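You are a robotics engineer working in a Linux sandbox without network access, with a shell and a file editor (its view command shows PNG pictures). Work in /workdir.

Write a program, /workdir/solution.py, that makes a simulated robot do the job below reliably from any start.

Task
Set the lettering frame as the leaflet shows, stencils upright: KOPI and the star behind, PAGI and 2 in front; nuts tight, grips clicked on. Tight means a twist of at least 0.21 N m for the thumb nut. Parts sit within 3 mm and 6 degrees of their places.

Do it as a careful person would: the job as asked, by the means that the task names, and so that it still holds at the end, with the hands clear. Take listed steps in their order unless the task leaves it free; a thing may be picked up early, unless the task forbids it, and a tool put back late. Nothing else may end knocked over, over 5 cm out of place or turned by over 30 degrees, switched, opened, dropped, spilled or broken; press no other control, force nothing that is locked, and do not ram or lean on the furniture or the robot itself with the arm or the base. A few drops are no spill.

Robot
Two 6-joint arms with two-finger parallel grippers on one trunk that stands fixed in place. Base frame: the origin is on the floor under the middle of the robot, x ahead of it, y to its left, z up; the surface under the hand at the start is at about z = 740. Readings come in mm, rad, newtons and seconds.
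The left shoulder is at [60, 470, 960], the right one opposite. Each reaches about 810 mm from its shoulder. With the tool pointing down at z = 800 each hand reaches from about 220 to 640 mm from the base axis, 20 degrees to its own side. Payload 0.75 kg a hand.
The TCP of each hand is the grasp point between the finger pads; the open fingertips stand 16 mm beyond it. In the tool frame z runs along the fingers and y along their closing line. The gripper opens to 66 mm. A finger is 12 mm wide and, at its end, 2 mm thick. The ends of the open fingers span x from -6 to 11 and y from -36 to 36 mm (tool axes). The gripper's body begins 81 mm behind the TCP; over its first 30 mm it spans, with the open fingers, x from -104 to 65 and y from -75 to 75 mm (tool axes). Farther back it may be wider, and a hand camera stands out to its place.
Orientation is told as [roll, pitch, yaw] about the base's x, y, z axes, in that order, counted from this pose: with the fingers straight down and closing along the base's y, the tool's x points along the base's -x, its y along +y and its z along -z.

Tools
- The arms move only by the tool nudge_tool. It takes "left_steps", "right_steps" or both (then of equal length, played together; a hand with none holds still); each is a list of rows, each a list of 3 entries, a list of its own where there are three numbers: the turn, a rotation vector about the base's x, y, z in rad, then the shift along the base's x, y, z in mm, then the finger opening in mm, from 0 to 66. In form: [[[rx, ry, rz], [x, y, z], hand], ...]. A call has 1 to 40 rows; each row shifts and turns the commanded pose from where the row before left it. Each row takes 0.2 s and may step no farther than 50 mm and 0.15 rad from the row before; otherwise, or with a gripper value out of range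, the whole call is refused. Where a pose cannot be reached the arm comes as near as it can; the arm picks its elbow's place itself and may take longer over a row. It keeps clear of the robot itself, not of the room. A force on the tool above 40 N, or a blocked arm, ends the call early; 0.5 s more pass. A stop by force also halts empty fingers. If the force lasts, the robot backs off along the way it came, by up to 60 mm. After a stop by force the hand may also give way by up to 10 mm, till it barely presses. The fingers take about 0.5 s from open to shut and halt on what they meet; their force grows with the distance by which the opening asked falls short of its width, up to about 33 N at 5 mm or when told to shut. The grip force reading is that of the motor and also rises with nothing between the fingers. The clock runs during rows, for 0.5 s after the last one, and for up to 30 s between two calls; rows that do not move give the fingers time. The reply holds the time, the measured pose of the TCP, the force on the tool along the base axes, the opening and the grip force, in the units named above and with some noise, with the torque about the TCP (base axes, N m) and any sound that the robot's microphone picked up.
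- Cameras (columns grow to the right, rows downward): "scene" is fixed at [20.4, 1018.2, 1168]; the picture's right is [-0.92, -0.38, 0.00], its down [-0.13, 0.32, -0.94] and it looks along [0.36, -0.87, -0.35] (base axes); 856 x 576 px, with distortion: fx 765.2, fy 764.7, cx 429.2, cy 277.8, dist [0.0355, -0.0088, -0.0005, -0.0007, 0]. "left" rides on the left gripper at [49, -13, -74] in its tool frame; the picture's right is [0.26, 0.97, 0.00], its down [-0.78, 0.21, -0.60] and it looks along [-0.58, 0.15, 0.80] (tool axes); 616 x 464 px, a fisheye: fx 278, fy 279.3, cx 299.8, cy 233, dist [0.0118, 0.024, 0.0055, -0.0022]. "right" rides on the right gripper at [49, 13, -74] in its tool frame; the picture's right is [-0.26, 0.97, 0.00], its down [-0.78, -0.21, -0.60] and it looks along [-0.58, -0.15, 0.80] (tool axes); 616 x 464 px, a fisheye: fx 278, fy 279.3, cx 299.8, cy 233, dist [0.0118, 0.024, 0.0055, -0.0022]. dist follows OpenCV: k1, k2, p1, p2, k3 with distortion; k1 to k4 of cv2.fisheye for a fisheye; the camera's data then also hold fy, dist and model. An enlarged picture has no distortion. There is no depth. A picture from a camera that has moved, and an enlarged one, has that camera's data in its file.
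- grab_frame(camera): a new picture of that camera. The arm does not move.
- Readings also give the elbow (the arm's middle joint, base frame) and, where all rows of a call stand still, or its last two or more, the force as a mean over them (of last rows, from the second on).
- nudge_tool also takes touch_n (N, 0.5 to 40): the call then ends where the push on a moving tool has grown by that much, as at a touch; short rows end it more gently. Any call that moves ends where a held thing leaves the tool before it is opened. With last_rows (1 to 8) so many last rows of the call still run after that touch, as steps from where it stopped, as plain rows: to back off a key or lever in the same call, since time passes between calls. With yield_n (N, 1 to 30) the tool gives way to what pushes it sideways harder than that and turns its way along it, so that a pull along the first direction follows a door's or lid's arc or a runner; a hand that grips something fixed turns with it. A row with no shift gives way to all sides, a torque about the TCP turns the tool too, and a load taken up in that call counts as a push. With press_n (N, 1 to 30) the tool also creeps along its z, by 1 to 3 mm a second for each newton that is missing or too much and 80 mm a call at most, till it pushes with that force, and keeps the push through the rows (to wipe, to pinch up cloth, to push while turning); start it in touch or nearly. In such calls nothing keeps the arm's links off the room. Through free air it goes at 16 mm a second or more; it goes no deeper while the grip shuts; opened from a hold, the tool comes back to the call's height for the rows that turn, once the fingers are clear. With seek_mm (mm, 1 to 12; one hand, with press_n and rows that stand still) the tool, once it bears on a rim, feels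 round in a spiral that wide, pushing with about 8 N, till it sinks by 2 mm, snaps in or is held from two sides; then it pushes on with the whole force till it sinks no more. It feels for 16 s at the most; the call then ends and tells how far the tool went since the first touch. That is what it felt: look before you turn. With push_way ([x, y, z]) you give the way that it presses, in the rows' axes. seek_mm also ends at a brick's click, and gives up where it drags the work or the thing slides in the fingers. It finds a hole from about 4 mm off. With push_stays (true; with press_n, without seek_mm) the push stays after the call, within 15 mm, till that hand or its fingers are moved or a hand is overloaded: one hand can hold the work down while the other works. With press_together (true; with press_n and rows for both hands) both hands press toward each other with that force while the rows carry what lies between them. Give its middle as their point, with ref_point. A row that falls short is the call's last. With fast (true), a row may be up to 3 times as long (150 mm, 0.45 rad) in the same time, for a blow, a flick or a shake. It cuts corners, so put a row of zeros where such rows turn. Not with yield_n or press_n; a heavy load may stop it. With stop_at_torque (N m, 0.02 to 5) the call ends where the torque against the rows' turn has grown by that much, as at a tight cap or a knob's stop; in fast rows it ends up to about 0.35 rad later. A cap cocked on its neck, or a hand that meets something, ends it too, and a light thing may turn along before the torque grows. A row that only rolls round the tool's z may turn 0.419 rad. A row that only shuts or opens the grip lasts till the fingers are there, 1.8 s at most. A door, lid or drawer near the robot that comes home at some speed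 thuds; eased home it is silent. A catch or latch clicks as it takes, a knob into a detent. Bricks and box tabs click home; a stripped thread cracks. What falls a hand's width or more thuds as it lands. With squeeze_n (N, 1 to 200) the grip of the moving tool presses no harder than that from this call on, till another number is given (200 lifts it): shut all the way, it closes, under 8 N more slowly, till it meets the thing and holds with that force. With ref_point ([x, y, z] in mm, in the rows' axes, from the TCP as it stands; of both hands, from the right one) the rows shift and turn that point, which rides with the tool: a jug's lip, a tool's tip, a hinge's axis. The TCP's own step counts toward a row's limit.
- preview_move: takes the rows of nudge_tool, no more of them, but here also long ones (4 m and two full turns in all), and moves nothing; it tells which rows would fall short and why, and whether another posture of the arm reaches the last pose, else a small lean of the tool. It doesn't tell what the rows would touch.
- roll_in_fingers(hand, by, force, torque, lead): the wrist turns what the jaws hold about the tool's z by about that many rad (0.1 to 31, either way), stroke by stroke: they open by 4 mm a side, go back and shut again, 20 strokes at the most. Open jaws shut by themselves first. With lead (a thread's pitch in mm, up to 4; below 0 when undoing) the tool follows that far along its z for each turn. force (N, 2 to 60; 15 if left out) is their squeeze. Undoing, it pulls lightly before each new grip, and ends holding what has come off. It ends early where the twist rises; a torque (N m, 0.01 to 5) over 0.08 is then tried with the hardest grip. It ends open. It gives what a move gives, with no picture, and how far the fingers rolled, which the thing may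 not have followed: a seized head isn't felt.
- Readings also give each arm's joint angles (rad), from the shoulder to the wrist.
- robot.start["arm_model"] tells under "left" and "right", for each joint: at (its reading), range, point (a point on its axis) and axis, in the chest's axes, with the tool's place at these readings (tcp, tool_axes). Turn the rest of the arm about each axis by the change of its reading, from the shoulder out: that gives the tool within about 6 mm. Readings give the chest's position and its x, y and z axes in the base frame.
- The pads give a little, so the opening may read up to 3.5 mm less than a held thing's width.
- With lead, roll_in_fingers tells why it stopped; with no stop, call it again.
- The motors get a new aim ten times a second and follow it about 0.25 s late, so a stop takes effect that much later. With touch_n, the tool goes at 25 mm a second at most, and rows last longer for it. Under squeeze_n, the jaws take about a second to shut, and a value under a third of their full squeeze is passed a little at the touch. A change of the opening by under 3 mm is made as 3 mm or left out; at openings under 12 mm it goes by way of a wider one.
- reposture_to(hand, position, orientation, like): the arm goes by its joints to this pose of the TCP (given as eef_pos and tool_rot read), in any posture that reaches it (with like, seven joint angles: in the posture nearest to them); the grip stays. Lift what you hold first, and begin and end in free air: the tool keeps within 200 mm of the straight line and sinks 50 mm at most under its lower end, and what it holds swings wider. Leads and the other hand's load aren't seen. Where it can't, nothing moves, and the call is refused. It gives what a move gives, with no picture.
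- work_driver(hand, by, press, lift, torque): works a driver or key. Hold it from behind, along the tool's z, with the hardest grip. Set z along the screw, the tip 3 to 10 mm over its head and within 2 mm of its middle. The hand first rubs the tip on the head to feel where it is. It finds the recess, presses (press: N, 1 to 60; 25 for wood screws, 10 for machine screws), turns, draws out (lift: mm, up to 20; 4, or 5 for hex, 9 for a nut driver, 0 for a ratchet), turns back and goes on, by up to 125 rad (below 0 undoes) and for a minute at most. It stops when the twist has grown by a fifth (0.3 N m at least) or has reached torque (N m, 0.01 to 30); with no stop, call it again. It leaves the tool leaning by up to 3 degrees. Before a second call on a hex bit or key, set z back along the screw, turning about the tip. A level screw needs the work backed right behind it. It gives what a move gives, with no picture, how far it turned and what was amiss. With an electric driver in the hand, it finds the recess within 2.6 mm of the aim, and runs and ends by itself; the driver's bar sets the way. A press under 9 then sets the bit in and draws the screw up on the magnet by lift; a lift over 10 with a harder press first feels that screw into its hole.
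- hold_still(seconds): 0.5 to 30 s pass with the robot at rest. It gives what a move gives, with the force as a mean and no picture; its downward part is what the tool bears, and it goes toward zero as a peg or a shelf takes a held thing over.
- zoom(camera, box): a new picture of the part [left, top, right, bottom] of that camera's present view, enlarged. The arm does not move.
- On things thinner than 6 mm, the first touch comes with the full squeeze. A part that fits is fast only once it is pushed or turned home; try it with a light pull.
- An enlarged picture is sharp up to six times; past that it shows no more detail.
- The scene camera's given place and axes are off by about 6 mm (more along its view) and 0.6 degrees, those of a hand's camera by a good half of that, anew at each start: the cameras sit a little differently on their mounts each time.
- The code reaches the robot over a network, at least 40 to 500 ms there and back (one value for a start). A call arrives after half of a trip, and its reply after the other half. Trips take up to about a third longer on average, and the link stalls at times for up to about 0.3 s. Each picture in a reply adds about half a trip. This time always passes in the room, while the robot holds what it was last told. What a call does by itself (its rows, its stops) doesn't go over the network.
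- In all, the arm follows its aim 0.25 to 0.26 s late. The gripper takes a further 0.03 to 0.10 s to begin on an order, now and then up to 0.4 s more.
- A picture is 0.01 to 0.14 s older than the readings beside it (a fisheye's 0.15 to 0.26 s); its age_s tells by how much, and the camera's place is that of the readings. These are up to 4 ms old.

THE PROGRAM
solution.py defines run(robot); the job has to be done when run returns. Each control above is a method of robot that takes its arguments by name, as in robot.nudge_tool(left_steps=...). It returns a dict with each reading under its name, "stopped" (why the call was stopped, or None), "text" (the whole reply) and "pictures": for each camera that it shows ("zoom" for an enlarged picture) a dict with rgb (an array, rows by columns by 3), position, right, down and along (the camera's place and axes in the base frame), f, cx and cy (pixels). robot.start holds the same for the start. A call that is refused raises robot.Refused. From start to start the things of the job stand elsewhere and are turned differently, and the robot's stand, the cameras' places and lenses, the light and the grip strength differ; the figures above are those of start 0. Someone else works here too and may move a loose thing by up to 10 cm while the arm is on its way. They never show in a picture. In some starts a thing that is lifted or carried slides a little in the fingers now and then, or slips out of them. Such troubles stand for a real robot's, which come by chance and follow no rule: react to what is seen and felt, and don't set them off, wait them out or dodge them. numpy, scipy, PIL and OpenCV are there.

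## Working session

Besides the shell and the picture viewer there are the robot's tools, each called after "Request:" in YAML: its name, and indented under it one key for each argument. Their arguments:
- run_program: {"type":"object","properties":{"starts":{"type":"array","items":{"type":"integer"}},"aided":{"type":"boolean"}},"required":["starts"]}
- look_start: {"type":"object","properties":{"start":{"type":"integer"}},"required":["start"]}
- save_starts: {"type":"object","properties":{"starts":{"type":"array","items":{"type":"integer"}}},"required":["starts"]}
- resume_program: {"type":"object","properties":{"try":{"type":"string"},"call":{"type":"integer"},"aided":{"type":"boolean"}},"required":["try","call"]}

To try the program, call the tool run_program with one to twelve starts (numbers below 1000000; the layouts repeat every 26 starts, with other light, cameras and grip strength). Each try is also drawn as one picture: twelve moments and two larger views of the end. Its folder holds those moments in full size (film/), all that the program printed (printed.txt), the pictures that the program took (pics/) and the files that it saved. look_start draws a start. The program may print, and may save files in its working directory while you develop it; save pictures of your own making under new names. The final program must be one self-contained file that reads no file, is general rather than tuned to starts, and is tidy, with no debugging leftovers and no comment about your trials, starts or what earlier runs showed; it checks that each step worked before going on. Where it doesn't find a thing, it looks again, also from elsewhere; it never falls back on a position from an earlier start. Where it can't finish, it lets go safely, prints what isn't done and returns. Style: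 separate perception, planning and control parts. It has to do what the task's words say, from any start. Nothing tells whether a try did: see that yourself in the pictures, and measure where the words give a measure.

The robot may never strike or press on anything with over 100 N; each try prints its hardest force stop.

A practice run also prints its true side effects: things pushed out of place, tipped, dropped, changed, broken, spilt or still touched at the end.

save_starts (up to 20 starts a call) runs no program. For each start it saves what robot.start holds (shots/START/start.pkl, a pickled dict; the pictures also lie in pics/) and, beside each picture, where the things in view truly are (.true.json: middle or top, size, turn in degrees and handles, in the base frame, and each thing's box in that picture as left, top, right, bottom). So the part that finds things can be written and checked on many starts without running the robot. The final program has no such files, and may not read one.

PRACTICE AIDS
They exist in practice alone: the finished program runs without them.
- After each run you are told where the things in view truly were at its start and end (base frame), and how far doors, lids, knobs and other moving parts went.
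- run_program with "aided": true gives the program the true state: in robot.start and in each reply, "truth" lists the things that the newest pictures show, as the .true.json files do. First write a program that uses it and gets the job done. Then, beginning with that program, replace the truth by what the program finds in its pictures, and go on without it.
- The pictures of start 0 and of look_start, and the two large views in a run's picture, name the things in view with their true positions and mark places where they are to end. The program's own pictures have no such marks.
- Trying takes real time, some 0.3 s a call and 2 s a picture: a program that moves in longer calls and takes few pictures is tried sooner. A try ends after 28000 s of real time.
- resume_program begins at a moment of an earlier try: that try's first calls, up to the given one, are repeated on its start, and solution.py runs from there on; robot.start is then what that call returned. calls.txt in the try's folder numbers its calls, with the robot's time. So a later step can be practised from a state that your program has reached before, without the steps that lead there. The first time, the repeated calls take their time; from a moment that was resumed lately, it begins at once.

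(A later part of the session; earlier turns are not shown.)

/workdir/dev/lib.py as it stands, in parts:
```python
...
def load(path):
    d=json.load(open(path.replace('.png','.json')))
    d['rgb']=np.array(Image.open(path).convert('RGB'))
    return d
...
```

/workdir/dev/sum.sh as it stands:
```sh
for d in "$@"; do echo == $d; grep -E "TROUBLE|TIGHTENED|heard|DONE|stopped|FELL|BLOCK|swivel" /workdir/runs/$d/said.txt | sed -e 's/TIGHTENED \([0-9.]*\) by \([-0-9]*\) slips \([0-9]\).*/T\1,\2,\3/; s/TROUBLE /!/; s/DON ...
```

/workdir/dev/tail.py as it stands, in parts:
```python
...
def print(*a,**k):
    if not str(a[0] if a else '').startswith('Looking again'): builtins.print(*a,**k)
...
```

```bash
cd /workdir; for s in 23 22; do echo ==== $s; sed -n '/DONE the clamp plate/,$p' runs/044_start$s/said.txt | grep -v "^  File\|^    \S" | cut -c1-190 | head -60; done
```

```text
==== 23
DONE the clamp plate
CHECKPOINT s5 t 513.5
pick nut [292.3 201.7 752.8] left 27.5 [ 6 -1  1] skew 0 cost 4.4 last True t 513.5
  seen 0.73 [-1.1 -0.8  0.3] view 73
  miss [-0.4  0.9 -1.1] opening 26.9 grip force 31.0
  grip 0.72 [-0.3  0.  -1. ] [ 0.3 -4.1 -0.1] view 74 True 0.95 177
  post 0.64 [-0.4 -0.2  0. ]
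  tap [-0.  -5.5] [ 0.5 -5.8  9.1] [ 3.3 -7.6  0.9] [-1.8  0.2  8.6]
  tap [-0.2  0. ] [-1.9  0.5  9.3] [-1.1  0.1 -3.2] [-6.8  6.9  8.5]
  nut turned [-0.1  0.1 -0.5] [ 14.3 -11.6  -4.3] felt [-1.4  0.5  2.1]
  SURPRISE [ 0.8  0.6 -2.2  0.2  0.4 -5.4]
swing left -40 90
  sighted [73.8 56.5] [-0.1 -0.3  0.3 -0.1 -0.1 -0.8] change [-0.9  0.7  0. ] view 75 True slide [-0.8  0.8  0.1]
  FELL SHORT [-7.1 -3.6 -1.2 -0.1 -0.2 42.9]
  stroke   2  45 w26.9 h47.01 miss [-7.1 -3.6 -1.1] felt [-0.2  0.1] F [ 11.7 -10.4  -3.3] Mz 0.04 t 556.9
  nut seen [85.1 58.7 86.4 56.3 84.8 55.4] [-0.9  0.5  1.1 -0.2 -0.6  1.2] view 76 slide [-0.4  1.2 -0.2]
swing left -40 90
  sighted [76.6 57.9] [-0.1 -0.3  0.4 -0.1 -0.1 -0.3] change [-0.9  0.2  0. ] view 77 True slide [-1.2  1.1 -0.1]
  FELL SHORT [-5.8 -4.4  0.1  0.  -0.1 43.6]
  stroke   2  44 w26.9 h46.86 miss [-5.8 -4.4  0.3] felt [-0.3  0.2] F [ 11.4 -10.1  -3. ] Mz 0.02 t 577.4
  nut seen [86.9 61.8 86.6 60.6 87.3 61.3] [-0.7  0.4  0.7 -0.6 -0.6  0.7] view 78 slide [-0.3  1.5 -0.4]
swing left -40 90
  sighted [77.5 68. ] [-0.  -0.2  0.3 -0.1 -0.1  1.8] change [-0.4 -0.1  0. ] view 79 True slide [-1.1  1.  -0.2]
  FELL SHORT [-5.5 -4.9  1.  -0.4 -0.5 43.3]
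  stroke  -1  47 w26.9 h46.69 miss [-5.5 -4.9  1.2] felt [-0.2  0.2] F [ 12.4 -11.8  -2.3] Mz 0.00 t 597.4
  nut seen [85.2 59.3 84.9 53.6 85.2 58.1] [-0.8  0.3  0.8 -0.7 -0.6 -0.1] view 80 slide [-0.3  1.3 -0.3]
TROUBLE set_nut the nut does not run down t 606.3
pick nut [564.   20.9 798.7] left 27.5 [ 96 -37   0] skew 0 cost 5.6 last True t 609.1
  seen 0.77 [-0.4 -0.3  0.5] view 82
  miss [1.  0.8 1.4] opening 26.9 grip force 31.0
  FELL SHORT [ -9.3  -0.6 -26.6   1.5   1.1  -1.3]
TROUBLE set_nut the hand was stopped t 620.0
  stopped: stopped in row 3 (left hand): the force on the tool passed its limit at 40 N (the readings are from after the stop); the commanded pose is now the measured one
TROUBLE set_nut the hand was stopped on its way t 623.1
  stopped: stopped in row 3 (left hand): the force on the tool passed its limit at 40 N (the readings are from after the stop); the commanded pose is now the measured one
TROUBLE set_nut the hand was stopped on its way t 626.2
  stopped: stopped in row 3 (left hand): the force on the tool passed its limit at 40 N (the readings are from after the stop); the commanded pose is now the measured one
TROUBLE set_nut the hand was stopped on its way t 629.4
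  stopped: stopped in row 3 (left hand): the force on the tool passed its limit at 40 N (the readings are from after the stop); the commanded pose is now the measured one
TROUBLE set_nut the hand was stopped on its way t 632.5
  stopped: stopped in row 3 (left hand): the force on the tool passed its limit at 40 N (the readings are from after the stop); the commanded pose is now the measured one
TROUBLE set_nut the hand was stopped on its way t 635.5
Traceback (most recent call last):
<run_path>.Trouble: the hand was stopped on its way

  stopped: stopped in row 3 (left hand): the force on the tool passed its limit at 40 N (the readings are from after the stop); the commanded pose is now the measured one
==== 22
DONE the clamp plate
CHECKPOINT s5 t 601.5
pick nut [313.9  73.9 760.3] left 27.5 [-129   28   -1] skew 0 cost 5.0 last True t 601.5
  [77] left NOT PLACED 0.97 28 1 [-0.1  0.1 -0.1] [ 0.  0. -0.]
  seen 0.7 [0.3 0.6 0.8] view 77
  miss [-0.7  0.  -1.2] opening 27.0 grip force 27.6
  grip 0.72 [ 0.4 -0.1 -0.8] [-0.9 -2.8  1. ] view 78 True 0.74 128
  post 0.6 [-0.2  1.   0. ]
  BLOCKED? 1 [ 3.8 -2.  13.2] [-5.6  6.5 -0.1]
  BLOCKED? 2 [-1.   1.8 -7.4] [ 0.9 -2.  -2.7]
  BLOCKED? 3 [ 1.7 -1.7  9.3] [-3.4  4.8 -1.5]
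TROUBLE set_nut the hand was stopped t 627.6
pick nut [420.1 369.8 761.4] left 27.5 [-82  38   0] skew 0 cost 5.4 last True t 640.8
  seen 0.8 [-0.9 -0.6 -0.3] view 80
  miss [-0.2  0.6 -1.6] opening 26.9 grip force 26.9
  grip 0.68 [-0.2  0.2  0.5] [ 0.5 -1.2 -0.5] view 81 True 0.89 107
  post 0.56 [-0.6  1.   0. ]
  tap [0.  5.5] [0.4 5.5 8.1] [ 2.9  5.3 -0.7] [-4.8  5.5  8.1]
  tap [0.8 0.2] [-1.2  0.8  8.4] [ 0.   0.  -4.5] [-9.7  9.8  6.4]
  nut turned [ 0.4  0.7 -0.1] [ 5.6 -6.2 -3.4] felt [-1.   1.3  0.6]
swing left -40 90
  sighted [75.7 51.2] [ 0.   0.6  0.4 -0.  -0.1  0.1] change [-0.6  1.   0. ] view 82 True slide [-0.1 -0.7  0. ]
  FELL SHORT [-7.5 -3.5  0.2 -0.3 -0.4 49.4]
  stroke  -0  41 w26.9 h47.00 miss [-7.5 -3.5  0.4] felt [-0.3  0.5] F [ 12.1 -12.3  -3.7] Mz 0.00 t 683.3
  nut seen [82.4 53.1 81.9 51.6 83.8 55.1] [-0.3  1.3  0.6 -0.4 -0.8 -0.3] view 83 slide [ 0.4 -1.3 -0.3]
swing left -40 90
  sighted [77.5 64.3] [-0.1  0.7  0.5  0.  -0.1 -1.3] change [-0.4  1.7  0. ] view 84 True slide [-0.2 -0.9 -0.1]
  FELL SHORT [-6.4 -4.3  0.8 -0.3 -0.1 49.4]
  stroke  -3  43 w26.9 h46.85 miss [-6.4 -4.3  1. ] felt [-0.3  1.1] F [ 8.9 -9.4 -1.3] Mz 0.09 t 704.9
  nut seen [82.1 50.1 82.1 51.1 82.3 50.1] [-0.4  1.3  0.7 -0.6 -1.2  0.5] view 85 slide [ 0.4 -1.3 -0.3]
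swing left -40 90
  sighted [73.  54.8] [-0.   0.4  0.4 -0.  -0.1  1. ] change [-0.4  1.2  0. ] view 86 True slide [-0.3 -0.8 -0.1]
  FELL SHORT [-7.  -3.5 -0.4 -0.1 -0.3 49.3]
  stroke  39   1 w26.9 h46.85 miss [-7.  -3.5 -0.4] felt [-0.1  0.5] F [ 0.5 -0.8  8.8] Mz 0.05 t 729.7
  nut seen [81.9 48.3 81.5 49.2 81.8 52.4] [-0.3  1.2  0.5 -0.8 -1.  -0.1] view 87 slide [ 0.5 -1.3 -0.2]
TROUBLE set_nut the nut does not run down t 739.3
pick nut [574.   30.5 798.8] left 27.5 [-41  30   0] skew 0 cost 5.3 last True t 742.6
  seen 0.8 [-0.7  1.1  0.5] view 89
  miss [-0.5  0.  -1.4] opening 26.9 grip force 26.7
  FELL SHORT [ -7.7   0.3 -25.9   1.5   1.7  -0.7]
TROUBLE set_nut the hand was stopped t 751.7
  stopped: stopped in row 3 (left hand): the force on the tool passed its limit at 40 N (the readings are from after the stop); the commanded pose is now the measured one
TROUBLE set_nut the hand was stopped on its way t 755.0
  stopped: stopped in row 3 (left hand): the force on the tool passed its limit at 40 N (the readings are from after the stop); the commanded pose is now the measured one
TROUBLE set_nut the hand was stopped on its way t 758.6
  FELL SHORT [ 15.9 -29.3  24.6  -2.2  -3.1  -1.5]
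TROUBLE set_nut the hand was stopped on its way t 764.5
  SURPRISE [ -7.    7.9 -17.1   0.8   1.4   0.2]
  stopped: stopped in row 4 (left hand): the force on the tool passed its limit at 40 N (the readings are from after the stop); the commanded pose is now the measured one
  [91] left NOT PLACED 0.12 50 3 [ 0.1 -0.   0.2] [-0.1 -0.1  0.1]
  [92] left NOT PLACED 0.1 36 3 [ 0.1 -0.   0.2] [-0.  -0.1  0. ]
  [93] left NOT PLACED 0.12 43 4 [ 0.2 -0.   0.1] [-0.  -0.1  0.1]
  [94] left NOT PLACED 0.27 81 7 [ 9.  -1.9  0. ] [-0.  -0.  -0.9]
  [95] left NOT PLACED 0.29 120 3 [7.1 0.2 0.1] [-0.  -0.  -0.9]
TROUBLE set_nut the frame is not where it was t 791.1
Traceback (most recent call last):
<run_path>.Trouble: the frame is not where it was
```

```bash
cd /workdir; sh dev/sum.sh 044_start43 044_start34; tail -50 runs/044_start43/said.txt | grep -v "^  File\|^    \S\|^ *[~^]" | cut -c1-190
```

```text
== 044_start43
#|#|#|#|#| FELL SHORT [-4.3 -1. -0.2 -0.3 -0.2 32.7]| FELL SHORT [ 59. -498.5 -106.7 -33. 19.9 121.8]|!set_nut hand was stopped on its way t 1340.5| FELL SHORT [ 3.1 -164.7 -30.3 -45.9 62.3 150.5]|!set_nut hand was stopped on its way t 1341.9| FELL SHORT [ -1. -163.4 -30.4 -45.7 61.6 150.3]|!set_nut hand was stopped on its way t 1343.2| FELL SHORT [ -3.7 -162.7 -30.6 -45.3 61. 150.3]|!set_nut hand was stopped on its way t 1344.4| FELL SHORT [ -6.6 -162. -30.2 -45.1 60.6 150.1]|!set_nut hand was stopped on its way t 1345.7| FELL SHORT [ -9.7 -161.7 -29.8 -45. 60.1 149.9]|!set_nut hand was stopped on its way t 1347.0| FELL SHORT [ -13. -159.4 -31.3 -44.7 59.4 149.7]|!set_nut hand was stopped on its way t 1348.3| j.work_through(step);say('#| raise Trouble("hand was stopped on its way")|<run_path>.Trouble: hand was stopped on its way| FELL SHORT [ 37.6 -492.3 -101.2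 -31.6 18. 119.5]| FELL SHORT [ 32.2 -488.6 -99.6 -31.3 17.5 119. ]
== 044_start34
#|#|!set_stencil part is not where it was t 198.0|!set_stencil stencil has not sunk into its pocket t 238.9|#|!set_stencil stencil has not sunk into its pocket t 471.7|!set_stencil stencil has not sunk into its pocket t 521.1|!set_stencil stencil has not sunk into its pocket t 553.6|#|!set_stencil stencil has not sunk into its pocket t 674.1|!set_stencil part is not where it was put t 728.4|#|!set_nut part is not where it was t 790.3|!set_nut frame is not where it was t 830.6|!set_nut part is not where it was t 848.2| BLOCKED? 1 [2.7 8.2 6.3] [-2.9 3.3 1.6]| BLOCKED? 2 [2.9 8.1 4.9] [-4.4 6. 1.7]| BLOCKED? 3 [3.3 5.9 4.6] [-5.7 5.6 1.8]|!set_nut hand was stopped t 918.4| BLOCKED? 1 [4.6 7.2 7. ] [-6.5 6.4 1.8]| BLOCKED? 2 [4.2 6.4 5.8] [-6. 7. 1.]| BLOCKED? 3 [4.6 5.6 5.6] [-6.5 6.6 1.4]|!set_nut hand was stopped t 947.8| BLOCKED? 1 [ 3.2 8.8 10.6] [-5.4 6.4 2. ]| BLOCKED? 2 [4.1 7. 8.7] [-5.2 6.4 1.3]| BLOCKED? 3 [4.4 5.9 8.1] [-6.7 5.5 1.2]|!set_nut hand was stopped t 976.9| swivels [44.7 15.5 19.9 29.4 12.6 11. 13.1]| swivels [45.2 61.3 41.9 31. 24.2 32.2 21.8]|#| T0.38,171,1| T0.32,83,1| T0.33,107,1| T0.33,107,1|!tighten frame is not where it was t 2129.1|!tighten frame is not where it was t 2142.2|!tighten frame is not where it was t 2155.4|!tighten frame is not where it was t 2203.0| T0.38,5,1| T0.32,46,1| T0.36,17,1| T0.35,1,1|!tighten frame is not where it was t 2319.7| T0.36,0,1| T0.33,13,1| T0.39,9,1| T0.37,2,1|#| ['heard: snap'] t 2447.0|!set_grip part is not where it was t 2458.0| ['heard: snap'] t 2539.1|#|#
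  tap [-4.  -3.8] [-4.2 -3.5 10.8] [-1.9 -7.1  0.4] [-4.8  9.1 10.1]
  tap [0.  0.2] [-1.5  2.   7.5] [-0.6  0.  -3.5] [ 2.  -4.1  3.3]
  FELL SHORT [-4.3 -1.  -0.2 -0.3 -0.2 32.7]
  nut turned [-0.1 -0.  -0.1] [  7.  -10.6  -2.1] felt [-1.9  0.4  1.2]
swing right 0 180
  FELL SHORT [  59.  -498.5 -106.7  -33.    19.9  121.8]
TROUBLE set_nut the hand was stopped on its way t 1340.5
  FELL SHORT [   3.1 -164.7  -30.3  -45.9   62.3  150.5]
TROUBLE set_nut the hand was stopped on its way t 1341.9
  FELL SHORT [  -1.  -163.4  -30.4  -45.7   61.6  150.3]
TROUBLE set_nut the hand was stopped on its way t 1343.2
  FELL SHORT [  -3.7 -162.7  -30.6  -45.3   61.   150.3]
TROUBLE set_nut the hand was stopped on its way t 1344.4
  FELL SHORT [  -6.6 -162.   -30.2  -45.1   60.6  150.1]
TROUBLE set_nut the hand was stopped on its way t 1345.7
  FELL SHORT [  -9.7 -161.7  -29.8  -45.    60.1  149.9]
TROUBLE set_nut the hand was stopped on its way t 1347.0
  FELL SHORT [ -13.  -159.4  -31.3  -44.7   59.4  149.7]
TROUBLE set_nut the hand was stopped on its way t 1348.3
Traceback (most recent call last):
<run_path>.Trouble: the hand was stopped on its way

  FELL SHORT [  37.6 -492.3 -101.2  -31.6   18.   119.5]
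  FELL SHORT [  32.2 -488.6  -99.6  -31.3   17.5  119. ]
```

```bash
cd /workdir; cat dev/al.py; python3 dev/al.py 044_start23 536 560 | cut -c1-190; echo; python3 dev/al.py 044_start43 1326 1344| cut -c1-190; grep -h "^swing" runs/038_start15/said.txt | head -4; diff -r dev/old/src_038 src | grep -c .; python3 - <<'E'
import pickle
for s in (0,15,17,22,23):
    st=pickle.load(open(f'/workdir/shots/{s}/start.pkl','rb'));print(s,st['arm_model']['left']['range'],st['arm_model']['left']['at'])
E
```

```text
exec(open('/workdir/dev/lib.py').read())
run=sorted(_g.glob(f'/workdir/runs/{sys.argv[1]}*'))[-1];L=pickle.load(open(run+'/log.pkl','rb'))['A']
st=pickle.load(open('/workdir/shots/0/start.pkl','rb'));cal,sc,si=rig0(st)
np.set_printoptions(precision=1)
for e in L:
    if float(sys.argv[2])<=e['t']<=float(sys.argv[3]):
        ch=cal.chains[e['side']]
        print('%.1f'%e['t'],e['side'][0],e['n'],e['reading'][:3,3],angs(e['reading']),'lag',gap(e['aim'],e['reading'])*[1,1,1,57,57,57],'q',np.array2string(ch.solve(e['reading']),precision=2),'sp %.0f'%ch.spare_reach(e['reading'],np.zeros(6)),'F',e['force'],e['opening'],e.get('err',np.zeros(3))[:3],e['stopped'] or '')
536.7 l 1 [558.7  30.6 820. ] [179 -41   0] lag [ 5.  -2.5 21.6 -2.7 -2.8 -0.7] q [ 0.87  1.02  0.88 -0.71  0.86 -1.92] sp 29 F [  9.5 -12.2  -3.3] 26.9 [ 0.3 -0.7  0.4] 
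537.6 l 1 [558.7  30.6 820. ] [179 -41   0] lag [ 4.9 -2.4 21.7 -2.7 -2.9 -0.7] q [ 0.87  1.02  0.88 -0.71  0.86 -1.92] sp 29 F [  8.9 -11.9  -3.3] 26.9 [ 0.3 -0.7  0.4] 
539.4 l 5 [559.3  30.4 807.3] [179 -42   0] lag [ 1.1  1.4 -7.4 -1.  -0.9 -0.3] q [ 0.87  1.03  0.9  -0.74  0.83 -1.88] sp 29 F [-6.8  6.9  8.5] 26.9 [0. 0. 0.] 
541.9 l 9 [561.5  36.8 808.7] [141 -42   0] lag [ 3.8  0.8 10.3 -1.7 -1.1 -6.7] q [ 0.72  0.87  1.22 -0.07  0.32 -3.05] sp 70 F [ 14.3 -11.6  -4.3] 26.9 [0. 0. 0.] 
544.1 l 1 [561.6  36.7 808.9] [141 -42   0] lag [ 3.7  0.9 10.1 -1.7 -1.  -6.7] q [ 0.72  0.87  1.22 -0.08  0.31 -3.05] sp 70 F [0.2 0.  0.5] 34.9 [0. 0. 0.] 
545.3 l 2 [560.8  36.  846. ] [146 -43   0] lag [ 7.2 -3.1 23.3 -3.  -2.3 -6.1] q [ 0.75  0.81  1.21 -0.28  0.4  -2.77] sp 74 F [ 1.4 -0.4 -4. ] 34.9 [-0.2 -0.4  2.6] 
547.8 l 7 [558.   26.2 828.5] [-175  -40    0] lag [ 4.5 -0.9  2.3 -2.  -1.7 -5.9] q [ 0.89  1.09  0.69 -0.66  1.04 -1.92] sp 14 F [-8.5 10.4  0.8] 38.8 [-1.7 -1.7  1.5] 
549.4 l 1 [557.2  25.9 823. ] [-175  -39    0] lag [ 7.8  0.6 20.6 -3.2 -2.6 -6.2] q [ 0.89  1.1   0.69 -0.66  1.03 -1.92] sp 14 F [ 10.8 -13.4  -3.6] 38.8 [-1.5 -3.  -0. ] 
550.3 l 1 [557.4  28.5 822.9] [-175  -39    0] lag [ 8.1  0.3 19.9 -3.2 -2.6 -6.3] q [ 0.88  1.09  0.72 -0.67  1.02 -1.91] sp 16 F [ 10.7 -13.1  -4.1] 38.8 [-1.3 -0.4 -0.1] 
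551.5 l 2 [557.   29.6 807.3] [-176  -39   -1] lag [ 5.7  3.3 -3.7 -1.8 -1.3 -6.2] q [ 0.88  1.11  0.73 -0.68  0.99 -1.89] sp 15 F [ 0.7 -1.7  1.9] 38.8 [-1.7  0.6  0.3] 
552.4 l 1 [557.7  31.2 804.7] [-176  -39   -1] lag [ 6.8 -0.2  2.3 -2.5 -1.8 -6.1] q [ 0.88  1.11  0.74 -0.68  0.99 -1.9 ] sp 15 F [-8.1 10.   2. ] 38.8 [-1.   2.2 -2.3] 
553.4 l 1 [558.3  29.6 805.9] [-176  -39   -1] lag [ 6.6  0.2  2.6 -2.6 -1.9 -6.1] q [ 0.88  1.11  0.72 -0.68  0.99 -1.9 ] sp 14 F [-7.   8.3  1.4] 38.8 [-0.4  0.6 -1.1] 
554.5 l 1 [558.3  29.1 805.9] [-176  -39    0] lag [ 6.6  0.7  2.6 -2.4 -1.7 -6. ] q [ 0.88  1.11  0.73 -0.68  0.99 -1.9 ] sp 14 F [ 2.  -2.5  0.7] 26.9 [0. 0. 0.] 
556.9 l 14 [559.9  37.8 807.7] [140 -40   0] lag [ 13.    6.4  -4.3  -0.9  -0.  -48.7] q [ 0.72  0.88  1.2  -0.06  0.36 -3.07] sp 68 F [ 11.7 -10.4  -3.3] 26.9 [0. 0. 0.] 
558.3 l 1 [560.3  37.8 807.9] [140 -40  -1] lag [ 5.8  1.7 -0.6 -2.  -0.5 -6. ] q [ 0.72  0.88  1.2  -0.07  0.36 -3.06] sp 67 F [ 0.5 -1.4 -0.2] 38.9 [0. 0. 0.] 
559.2 l 1 [562.2  37.8 847.8] [141 -42  -1] lag [ 7.1 -1.1  7.4 -2.5 -1.  -6.5] q [ 0.72  0.81  1.2  -0.08  0.41 -3.05] sp 72 F [ 3.6 -3.1 -3. ] 38.9 [ 2.2  0.1 15.1] 

1326.8 l 5 [397.  -78.4 824.2] [135 -32  -3] lag [ 2.1 -3.9 -4.9 -2.   0.  -0.6] q [ 1.08  0.87  1.09 -0.32  0.68 -2.67] sp 57 F [-4.5  8.   0.9] 26.8 [-0.3  0.7  1.6] 
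1327.8 l 1 [397.1 -78.8 824.4] [135 -32  -3] lag [ 2.2 -4.5 -5.  -2.3 -0.  -0.6] q [ 1.08  0.87  1.09 -0.31  0.68 -2.67] sp 57 F [-3.8  7.4  1.3] 26.8 [-0.3  0.2  1.8] 
1329.8 l 6 [399.4 -82.  813.8] [135 -33  -3] lag [ -0.9   1.3 -17.   -0.8   0.6  -0.5] q [ 1.08  0.89  1.09 -0.33  0.64 -2.65] sp 56 F [-4.8  9.1 10.1] 26.8 [0. 0. 0.] 
1331.2 l 2 [400.5 -73.3 821.3] [135 -32  -3] lag [ 0.8 -2.8 12.8 -2.9 -0.5 -0.8] q [ 1.07  0.86  1.12 -0.32  0.67 -2.67] sp 60 F [ 4.3 -8.1 -4.5] 26.8 [ 1.2 -1.  -1.3] 
1332.1 l 1 [399.3 -73.1 821.1] [135 -32  -3] lag [ 2.1 -3.9 13.8 -3.2 -0.7 -0.8] q [ 1.07  0.86  1.12 -0.31  0.66 -2.67] sp 61 F [  5.8 -10.2  -3.6] 26.8 [ 0.  -0.7 -1.4] 
1333.9 l 5 [400.1 -74.8 809.9] [134 -33  -3] lag [ -0.4   1.9 -13.9  -0.9   0.7  -0. ] q [ 1.07  0.87  1.14 -0.33  0.61 -2.66] sp 62 F [ 2.  -4.1  3.3] 27.2 [0. 0. 0.] 
1335.5 l 10 [401.3 -73.6 809.4] [123 -32  -3] lag [  4.5   2.7 -12.4   0.5   1.2 -33.3] q [ 1.03  0.86  1.16 -0.11  0.57 -3.04] sp 64 F [  7.  -10.6  -2.1] 26.8 [0. 0. 0.] 
1337.2 l 1 [400.9 -72.9 808.5] [123 -31  -3] lag [ 2.2 -3.6 -2.8 -2.  -0.1 -0.3] q [ 1.03  0.86  1.16 -0.1   0.58 -3.06] sp 64 F [ 3.9 -6.1 -2.3] 34.8 [0. 0. 0.] 
1338.3 l 2 [399.6 -73.2 851.2] [123 -32  -3] lag [ 4.9 -5.3  9.1 -3.1 -0.4 -0.7] q [ 1.03  0.79  1.14 -0.1   0.65 -3.06] sp 66 F [ 0.8 -2.2 -4.1] 34.8 [-1.5 -0.2  7.7] 
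1340.5 l 18 [400.5 -73.1 853.1] [123 -32  -4] lag [ -97.5  497.2   91.1   39.1  -14.5 -121.5] q [ 1.03  0.79  1.14 -0.11  0.66 -3.05] sp 66 F [ 5.2 -7.6 -3.7] 65.7 [0. 0. 0.] 
1341.9 l 24 [398.9 -74.7 856. ] [122 -32  -3] lag [ -13.3  162.4   26.5   56.7  -58.6 -148.5] q [ 1.03  0.79  1.14 -0.1   0.66 -3.07] sp 66 F [ 5.5 -8.5 -3.7] 65.7 [0. 0. 0.] 
1343.2 l 24 [394.7 -73.8 855.9] [122 -32  -4] lag [  -9.1  161.5   26.6   56.4  -58.  -148.4] q [ 1.04  0.78  1.15 -0.11  0.66 -3.06] sp 68 F [ 7.1 -8.9 -2.1] 65.7 [0. 0. 0.] 
swing left 35 45
swing left 0 180
swing left 0 180
swing left 15 135
239
0 [[-3.05433, 3.05433], [-1.81514, 1.22173], [0.0, 0.0], [0.03491, 3.10669], [-3.05433, 3.05433], [-1.8326, 2.19911], [-3.05433, 3.05433]] [0.8985, 0.25272, 0.00017, 1.41738, 0.0007, 1.48772, 0.89483]
15 [[-3.05433, 3.05433], [-1.81514, 1.22173], [0.0, 0.0], [0.03491, 3.10669], [-3.05433, 3.05433], [-1.8326, 2.19911], [-3.05433, 3.05433]] [1.05662, 0.27541, 0.0, 1.21126, 0.00017, 1.6722, 1.05156]
17 [[-3.05433, 3.05433], [-1.81514, 1.22173], [0.0, 0.0], [0.03491, 3.10669], [-3.05433, 3.05433], [-1.8326, 2.19911], [-3.05433, 3.05433]] [1.07582, 0.40719, 0.0, 1.05453, -0.0007, 1.69681, 1.07093]
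22 [[-3.05433, 3.05433], [-1.81514, 1.22173], [0.0, 0.0], [0.03491, 3.10669], [-3.05433, 3.05433], [-1.8326, 2.19911], [-3.05433, 3.05433]] [0.90879, 0.29409, 0.0, 1.33134, 0.00157, 1.5331, 0.90635]
23 [[-3.05433, 3.05433], [-1.81514, 1.22173], [0.0, 0.0], [0.03491, 3.10669], [-3.05433, 3.05433], [-1.8326, 2.19911], [-3.05433, 3.05433]] [0.89099, 0.20892, 0.0, 1.29975, 0.00035, 1.65021, 0.88663]
```

```bash
cd /workdir; python3 dev/al.py 044_start34 905 919 | cut -c1-190; echo; python3 dev/al.py 044_start22 617 628| cut -c1-190; grep -v "sign " runs/044_start34/said.txt | awk '/DONE the front row/{f=1} f' | grep -v "stroke\|^    *[0-9]* h" | cut -c1-170 | head -90
```

```text
907.3 l 10 [390.3 322.4 806.7] [ 45 -43   2] lag [ 2.9 -3.6 -5.5 -0.4  0.1 -0.2] q [0.13 0.62 1.75 0.57 1.34 0.63] sp 166 F [-4.5  0.2  2. ] 40.5 [1.3 2.8 0.4] 
908.6 l 2 [390.8 317.2 786.1] [ 45 -43   2] lag [ 2.8 -3.9 -4.7 -0.6 -0.3 -0.4] q [0.14 0.67 1.74 0.58 1.3  0.61] sp 160 F [-4.5  1.4  2.2] 40.5 [ 0.5  0.9 -0.3] 
909.6 l 2 [390.2 317.  771. ] [ 45 -43   1] lag [ 2.4 -3.8 -5.5 -0.5 -0.1 -0.5] q [0.14 0.71 1.74 0.59 1.27 0.59] sp 157 F [-3.   1.4  2.5] 40.5 [0.1 0.7 0.4] 
910.5 l 1 [390.5 316.6 770.8] [ 45 -43   1] lag [ 2.1 -3.4 -5.3 -0.3  0.1 -0.4] q [0.14 0.71 1.74 0.59 1.27 0.58] sp 157 F [-2.5  1.7  3.2] 26.9 [0. 0. 0.] 
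911.5 l 2 [390.  316.6 796.7] [ 45 -43   1] lag [ 2.  -2.7  4.1 -0.1 -0.3 -0.6] q [0.14 0.64 1.76 0.59 1.31 0.61] sp 165 F [ 5.4 -0.8 -4.8] 26.9 [-0.2  0.3  1.5] 
914.9 l 13 [520.  -11.6 830.5] [130 -44  -4] lag [  5.9 -10.7   3.4  -1.4  -1.3   2.7] q [0.81 0.84 1.23 0.01 0.3  3.04] sp 74 F [-5.8  5.5  1. ] 26.7 [-4.1  5.9  1.5] 
916.0 l 2 [521.9 -11.2 829.1] [130 -44  -4] lag [  6.1 -21.9  -1.4  -2.8  -2.3   6.1] q [ 0.81  0.84  1.23 -0.02  0.3   3.07] sp 73 F [-4.6  6.6  2.5] 26.7 [ 1.5 10.   6.8] 
916.8 l 2 [523.1 -13.  828.6] [130 -45  -4] lag [  4.5 -30.5  -6.6  -3.1  -2.9   9.3] q [ 0.81  0.85  1.22 -0.02  0.29  3.07] sp 72 F [-2.9  3.3  1.6] 26.7 [2.7 8.2 6.3] 
917.6 l 2 [523.3 -13.1 827.2] [130 -45  -4] lag [  2.6 -38.6 -10.8  -3.4  -3.3  12.7] q [ 0.81  0.85  1.22 -0.01  0.28  3.06] sp 72 F [-4.4  6.   1.7] 26.7 [2.9 8.1 4.9] 
918.4 l 2 [523.8 -15.3 826.8] [131 -45  -3] lag [  0.1 -44.2 -14.9  -2.7  -4.1  15.6] q [0.81 0.86 1.21 0.   0.28 3.07] sp 70 F [-5.7  5.6  1.8] 26.7 [3.3 5.9 4.6] 

620.3 l 17 [562.3  19.7 840.3] [ 0 33  0] lag [ 1.2 -3.   6.  -0.  -0.6  0.7] q [ 0.85  1.16  0.47 -0.46  1.15  0.96] sp 4 F [-8.1  8.7  0.5] 27.0 [ 0.7 -0.3 -0.2] 
623.0 l 2 [563.2  27.4 827.1] [ 1 30 -1] lag [ 4.  -4.9 23.8 -1.4 -1.2  0.5] q [ 0.83  1.15  0.52 -0.41  1.13  0.96] sp 6 F [ 12.2 -12.7  -2.2] 27.0 [ 0.7  1.2 -1.1] 
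624.1 l 1 [562.7  27.6 826.9] [ 1 30 -1] lag [ 4.5 -6.1 25.6 -1.6 -1.5  0.4] q [ 0.83  1.15  0.52 -0.41  1.13  0.96] sp 5 F [-0.2 -0.3 -3.6] 27.0 [ 0.2  1.4 -1.3] 
625.2 l 1 [566.2  24.3 841.5] [ 1 31 -2] lag [ 1.2 -3.7 12.2 -0.6 -0.7  0.1] q [ 0.83  1.14  0.48 -0.41  1.15  0.95] sp 5 F [-5.6  6.5 -0.1] 27.0 [ 3.8 -2.  13.2] 
626.5 l 2 [561.5  28.  820.7] [ 1 30 -1] lag [ 3.3 -5.4 20.7 -0.8 -1.2  0.4] q [ 0.83  1.15  0.54 -0.41  1.12  0.96] sp 6 F [ 0.9 -2.  -2.7] 27.0 [-1.   1.8 -7.4] 
627.6 l 1 [564.2  24.6 837.6] [ 0 31 -2] lag [ 2.4 -5.  17.6 -0.7 -1.1  0.4] q [ 0.83  1.14  0.5  -0.41  1.14  0.95] sp 5 F [-3.4  4.8 -1.5] 27.0 [ 1.7 -1.7  9.3] 
DONE the front row
CHECKPOINT s4 t 637.4
  [93] left ok 0.71 112 26 [ 0.2 -0.1  0.2] [-0.1 -0.1 -0. ]
  review * [75, 74]
      0.62 [ 7.   1.3  1.8  1.3  1.8 -0.8] False
  review I [96, 84]
      0.61 [-2.3 -2.4  0.8  0.7  0.6 -0.8] True
  review P [64, 85]
      0.68 [ 8.4 -2.6  0.  -0.7 -0.2  0.6] False
  review O [79, 92]
      0.69 [ 8.4 -3.2  0.2 -0.4 -0.1  0.7] False
  review K [50, 76]
      0.64 [-2.9  0.4 -0.4  0.3  0.7  0.6] True
  review 2 [60, 78]
      0.68 [ 1.5 -4.   0.8 -0.1 -0.5  0.8] True
  review I [90, 64]
      0.78 [-0.4  0.  -0.1  0.2  0.3 -0.1] True
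  review G [63, 88]
      0.81 [ 0.1 -0.6 -0.9 -0.1 -0.1 -0.6] True
  review A [80, 89]
      0.85 [-0.2 -0.4 -0.1  0.   0.2 -0.4] True
  review P [46, 41]
      0.81 [ 1.   1.5 -0.1  1.   0.1  0.8] True
pick * [514.1  33.1 767.8] left 52.0 [ 86 -29   2] skew 0 cost 5.1 last True t 645.1
  [94] left NOT PLACED 0.24 31 10 [ 0.2  0.4 -0.4] [ 0.2 -0.2 -0. ]
  seen 0.79 [ 0.3 -3.2 -0. ] view 94
  miss [1.  0.3 1.8] opening 50.8 grip force 33.1
  [95] left NOT PLACED 0.32 30 0 [-0.   0.  -0.1] [ 0. -0. -0.]
  grip 0.81 [-1.1 -0.3 -0.3] [0.9 1.7 0.3] view 95 False 0.32 30 [-0.   0.  -0.1]
  place [507.1  32.1 768. ] [ 87 -29   0] hover miss [0.1 0.4 0.1] end miss [ 2.5 -2.4  6.2] [-6.6  6.8  5.4]
  place [507.1  32.1 768. ] [ 87 -29   1] hover miss [0.1 0.4 0.1] end miss [ 1.1 -1.   5.9] [ 6.9 -6.8  0.1]
  place [507.1  32.1 768. ] [ 87 -29   1] hover miss [0.1 0.4 0.1] end miss [-0.6 -0.   5.9] [10.  -7.3 -0.3]
  place [507.1  32.1 768. ] [ 87 -29   1] hover miss [0.1 0.4 0.1] end miss [-0.6  0.1  6. ] [ 0.7 -0.3  5.5]
  place [507.1  32.1 768. ] [ 87 -29   1] hover miss [0.1 0.4 0.1] end miss [-0.5  0.2  6. ] [-0.8  0.4  7.1]
  [96] left NOT PLACED 0.41 41 1 [0.1 0.  0.1] [-0.  -0.1  0. ]
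  seated * 0.76 [-9.7  0.1 -0.3] [-0.6 16.1  1. ] slide [-37.3   4.6   1.9] view 97
TROUBLE set_stencil the stencil has not sunk into its pocket t 674.1
  [98] left NOT PLACED 0.64 130 13 [ 0.2 -0.1  0.2] [-0.1 -0.2  0. ]
pick * [504.1  30.3 765.7] left 40.0 [-2 14  0] skew 0 cost 10.1 last False t 677.8
  [100] left NOT PLACED 0.58 52 9 [-0.4  0.1 -0.1] [0.1 0.1 0. ]
  seen 0.78 [-0.   2.7 -0.2] view 100
  miss [-0.2 -4.6  5.1] opening 39.1 grip force 33.3
  [101] left NOT PLACED 0.56 30 0 [-0.1 -0.  -0. ] [ 0.  0. -0.]
  grip 0.52 [-0.3  0.2 -1.5] [-0.3 -0.6 -0.3] view 101 False 0.56 30 [-0.1 -0.  -0. ]
  place [613. 162. 760.] [22 30  0] hover miss [ 0.7  0.  -1. ] end miss [ 0.6 -0.5  1.3] [-4.9  4.7  2.3]
  place [613. 162. 760.] [22 30 -1] hover miss [ 0.7  0.  -1. ] end miss [ 1.  -0.4  0.4] [-2.   2.   1.5]
  [102] left NOT PLACED 0.47 31 6 [-0.5  0.1 -0.3] [0.  0.1 0. ]
  lies 0.83 [ 1.  -0.3  1.9]
pick * [614.  161.7 761.9] left 52.0 [112 -22   0] skew 0 cost 4.2 last True t 702.1
  [103] left NOT PLACED 0.46 29 1 [-0.2  0.   0. ] [0.  0.1 0. ]
  seen 0.87 [ 1.4 -0.5 -1. ] view 103
  miss [-0.5 -0.3 -1.4] opening 50.8 grip force 33.1
  grip 0.83 [-0.7  0.1 -0.4] [-0.1  0.7  0.1] view 104 False 0.13 13 [-0.2  0.   0.3]
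  place [510.6  36.5 768. ] [ 86 -22   0] hover miss [-0.  -0.1 -0.4] end miss [ 1.7 -1.9  4.4] [-7.   5.5  6.6]
  place [510.6  36.5 768. ] [ 87 -23   0] hover miss [-0.  -0.1 -0.4] end miss [ 1.5 -0.3  4.5] [ 9.6 -7.8 -0.9]
  place [510.6  36.5 768. ] [ 87 -23  -1] hover miss [-0.  -0.1 -0.4] end miss [ 1.4 -0.3  4.6] [ 6.5 -4.6 -1.3]
  place [510.6  36.5 768. ] [ 87 -23   0] hover miss [-0.  -0.1 -0.4] end miss [0.4 0.2 4.4] [11.  -9.8 -1.8]
TROUBLE set_stencil the part is not where it was put t 728.4
  [108] left NOT PLACED 0.54 43 2 [ 0.  -0.   0.1] [-0.1 -0.   0.1]
  [109] left NOT PLACED 0.52 97 2 [-0.2  0.  -0.1] [ 0.   0.1 -0. ]
  found [('*', [513, 32, 772], 9)] of ['*']
pick * [512.6  32.  771.7] left 52.0 [ 92 -20   2] skew 0 cost 4.5 last True t 736.3
  [110] left ok 0.82 108 34 [-0.6  0.8 -0.8] [0.2 0.  0. ]
  seen 0.73 [ 1.1  2.3 -0.3] view 110
  miss [ 0.4  0.7 -1.2] opening 51.1 grip force 33.1
  grip 0.86 [0.4 0.4 2.3] [-0.2  1.5  1.6] view 111 True 0.73 70 [-0.2  0.4 -0.3]
  place [513.6  32.9 768. ] [ 88 -29   0] hover miss [ 0.7 -0.1 -0.4] end miss [ 0.9 -1.3  2.2] [-2.8  3.1  2.5]
  place [513.6  32.9 768. ] [ 88 -29   0] hover miss [ 0.7 -0.1 -0.4] end miss [ 0.4 -1.1  1.6] [ 6.2 -4.4 -2.2]
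  place [513.6  32.9 768. ] [ 88 -29   0] hover miss [ 0.7 -0.1 -0.4] end miss [-0.1 -0.5  1.5] [ 3.7 -3.1 -3.6]
  seated * 0.86 [-1.3  1.1  0.7] [-0.9  0.2  0.1] slide [-36.4   5.8   1.7] view 112
  seated P 0.83 [-0.8  0.4  0.6] [0.1 0.  0.3] slide [-35.8   6.6   1.7] view 113
  seated O 0.81 [-0.4  0.2  0.2] [ 0.5 -0.4  0.5] slide [-35.8   6.7   1.7] view 114
pick plate [517.5 444.9 767.3] left 33 [-5 -8  0] skew 0 cost 3.2 last True t 755.0
  seen 0.81 [-0.1 -0.7 -0.8] view 115
  miss [-0.8 -0.7 -1.8] opening 32.5 grip force 33.0
  grip 0.9 [ 0.4  0.1 -0. ] [ 0.   0.6 -0.6] view 116 True 0.98 55 [ 0.3 -0.  -0.3]
  [117] left NOT PLACED 0.84 32 2 [ 0.2 -0.  -0.2] [-0.  -0.1 -0. ]
  grip 0.88 [ 0.5 -0.   0.1] [ 0.1 -0.1  0. ] view 117 False 0.84 32 [ 0.2 -0.  -0.2]
  hover -0.4 [-0.2  0.3  0.1  0.   0.2  0.2]
  down1 [-1.5  1.5 12.2  0.2  0.5  0.3] [-2.4  2.5 -0.2]
  down2 [-0.3  0.   1.3 -0.2 -0.   0.1] [-4.5  3.7  9.8]
  seated plate 0.9 [-1.2 -1.1  1.3] [-0.2  0.3 -0.5] slide [-36.2   5.3   1.8] view 119
DONE the clamp plate
CHECKPOINT s5 t 783.7
pick nut [568.6 -87.8 760.4] right 27.5 [15 22  0] skew 0 cost 4.5 last True t 783.7
  [120] right NOT PLACED 0.51 38 2 [0.2 0.  0.1] [ 0.1 -0.  -0.1]
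  seen 0.41 [0. 0. 0.] view 120
TROUBLE set_nut the part is not where it was t 790.3
  found [] of ['nut']
  found [('nut', [570, -87, 760], 0)] of ['nut']
```

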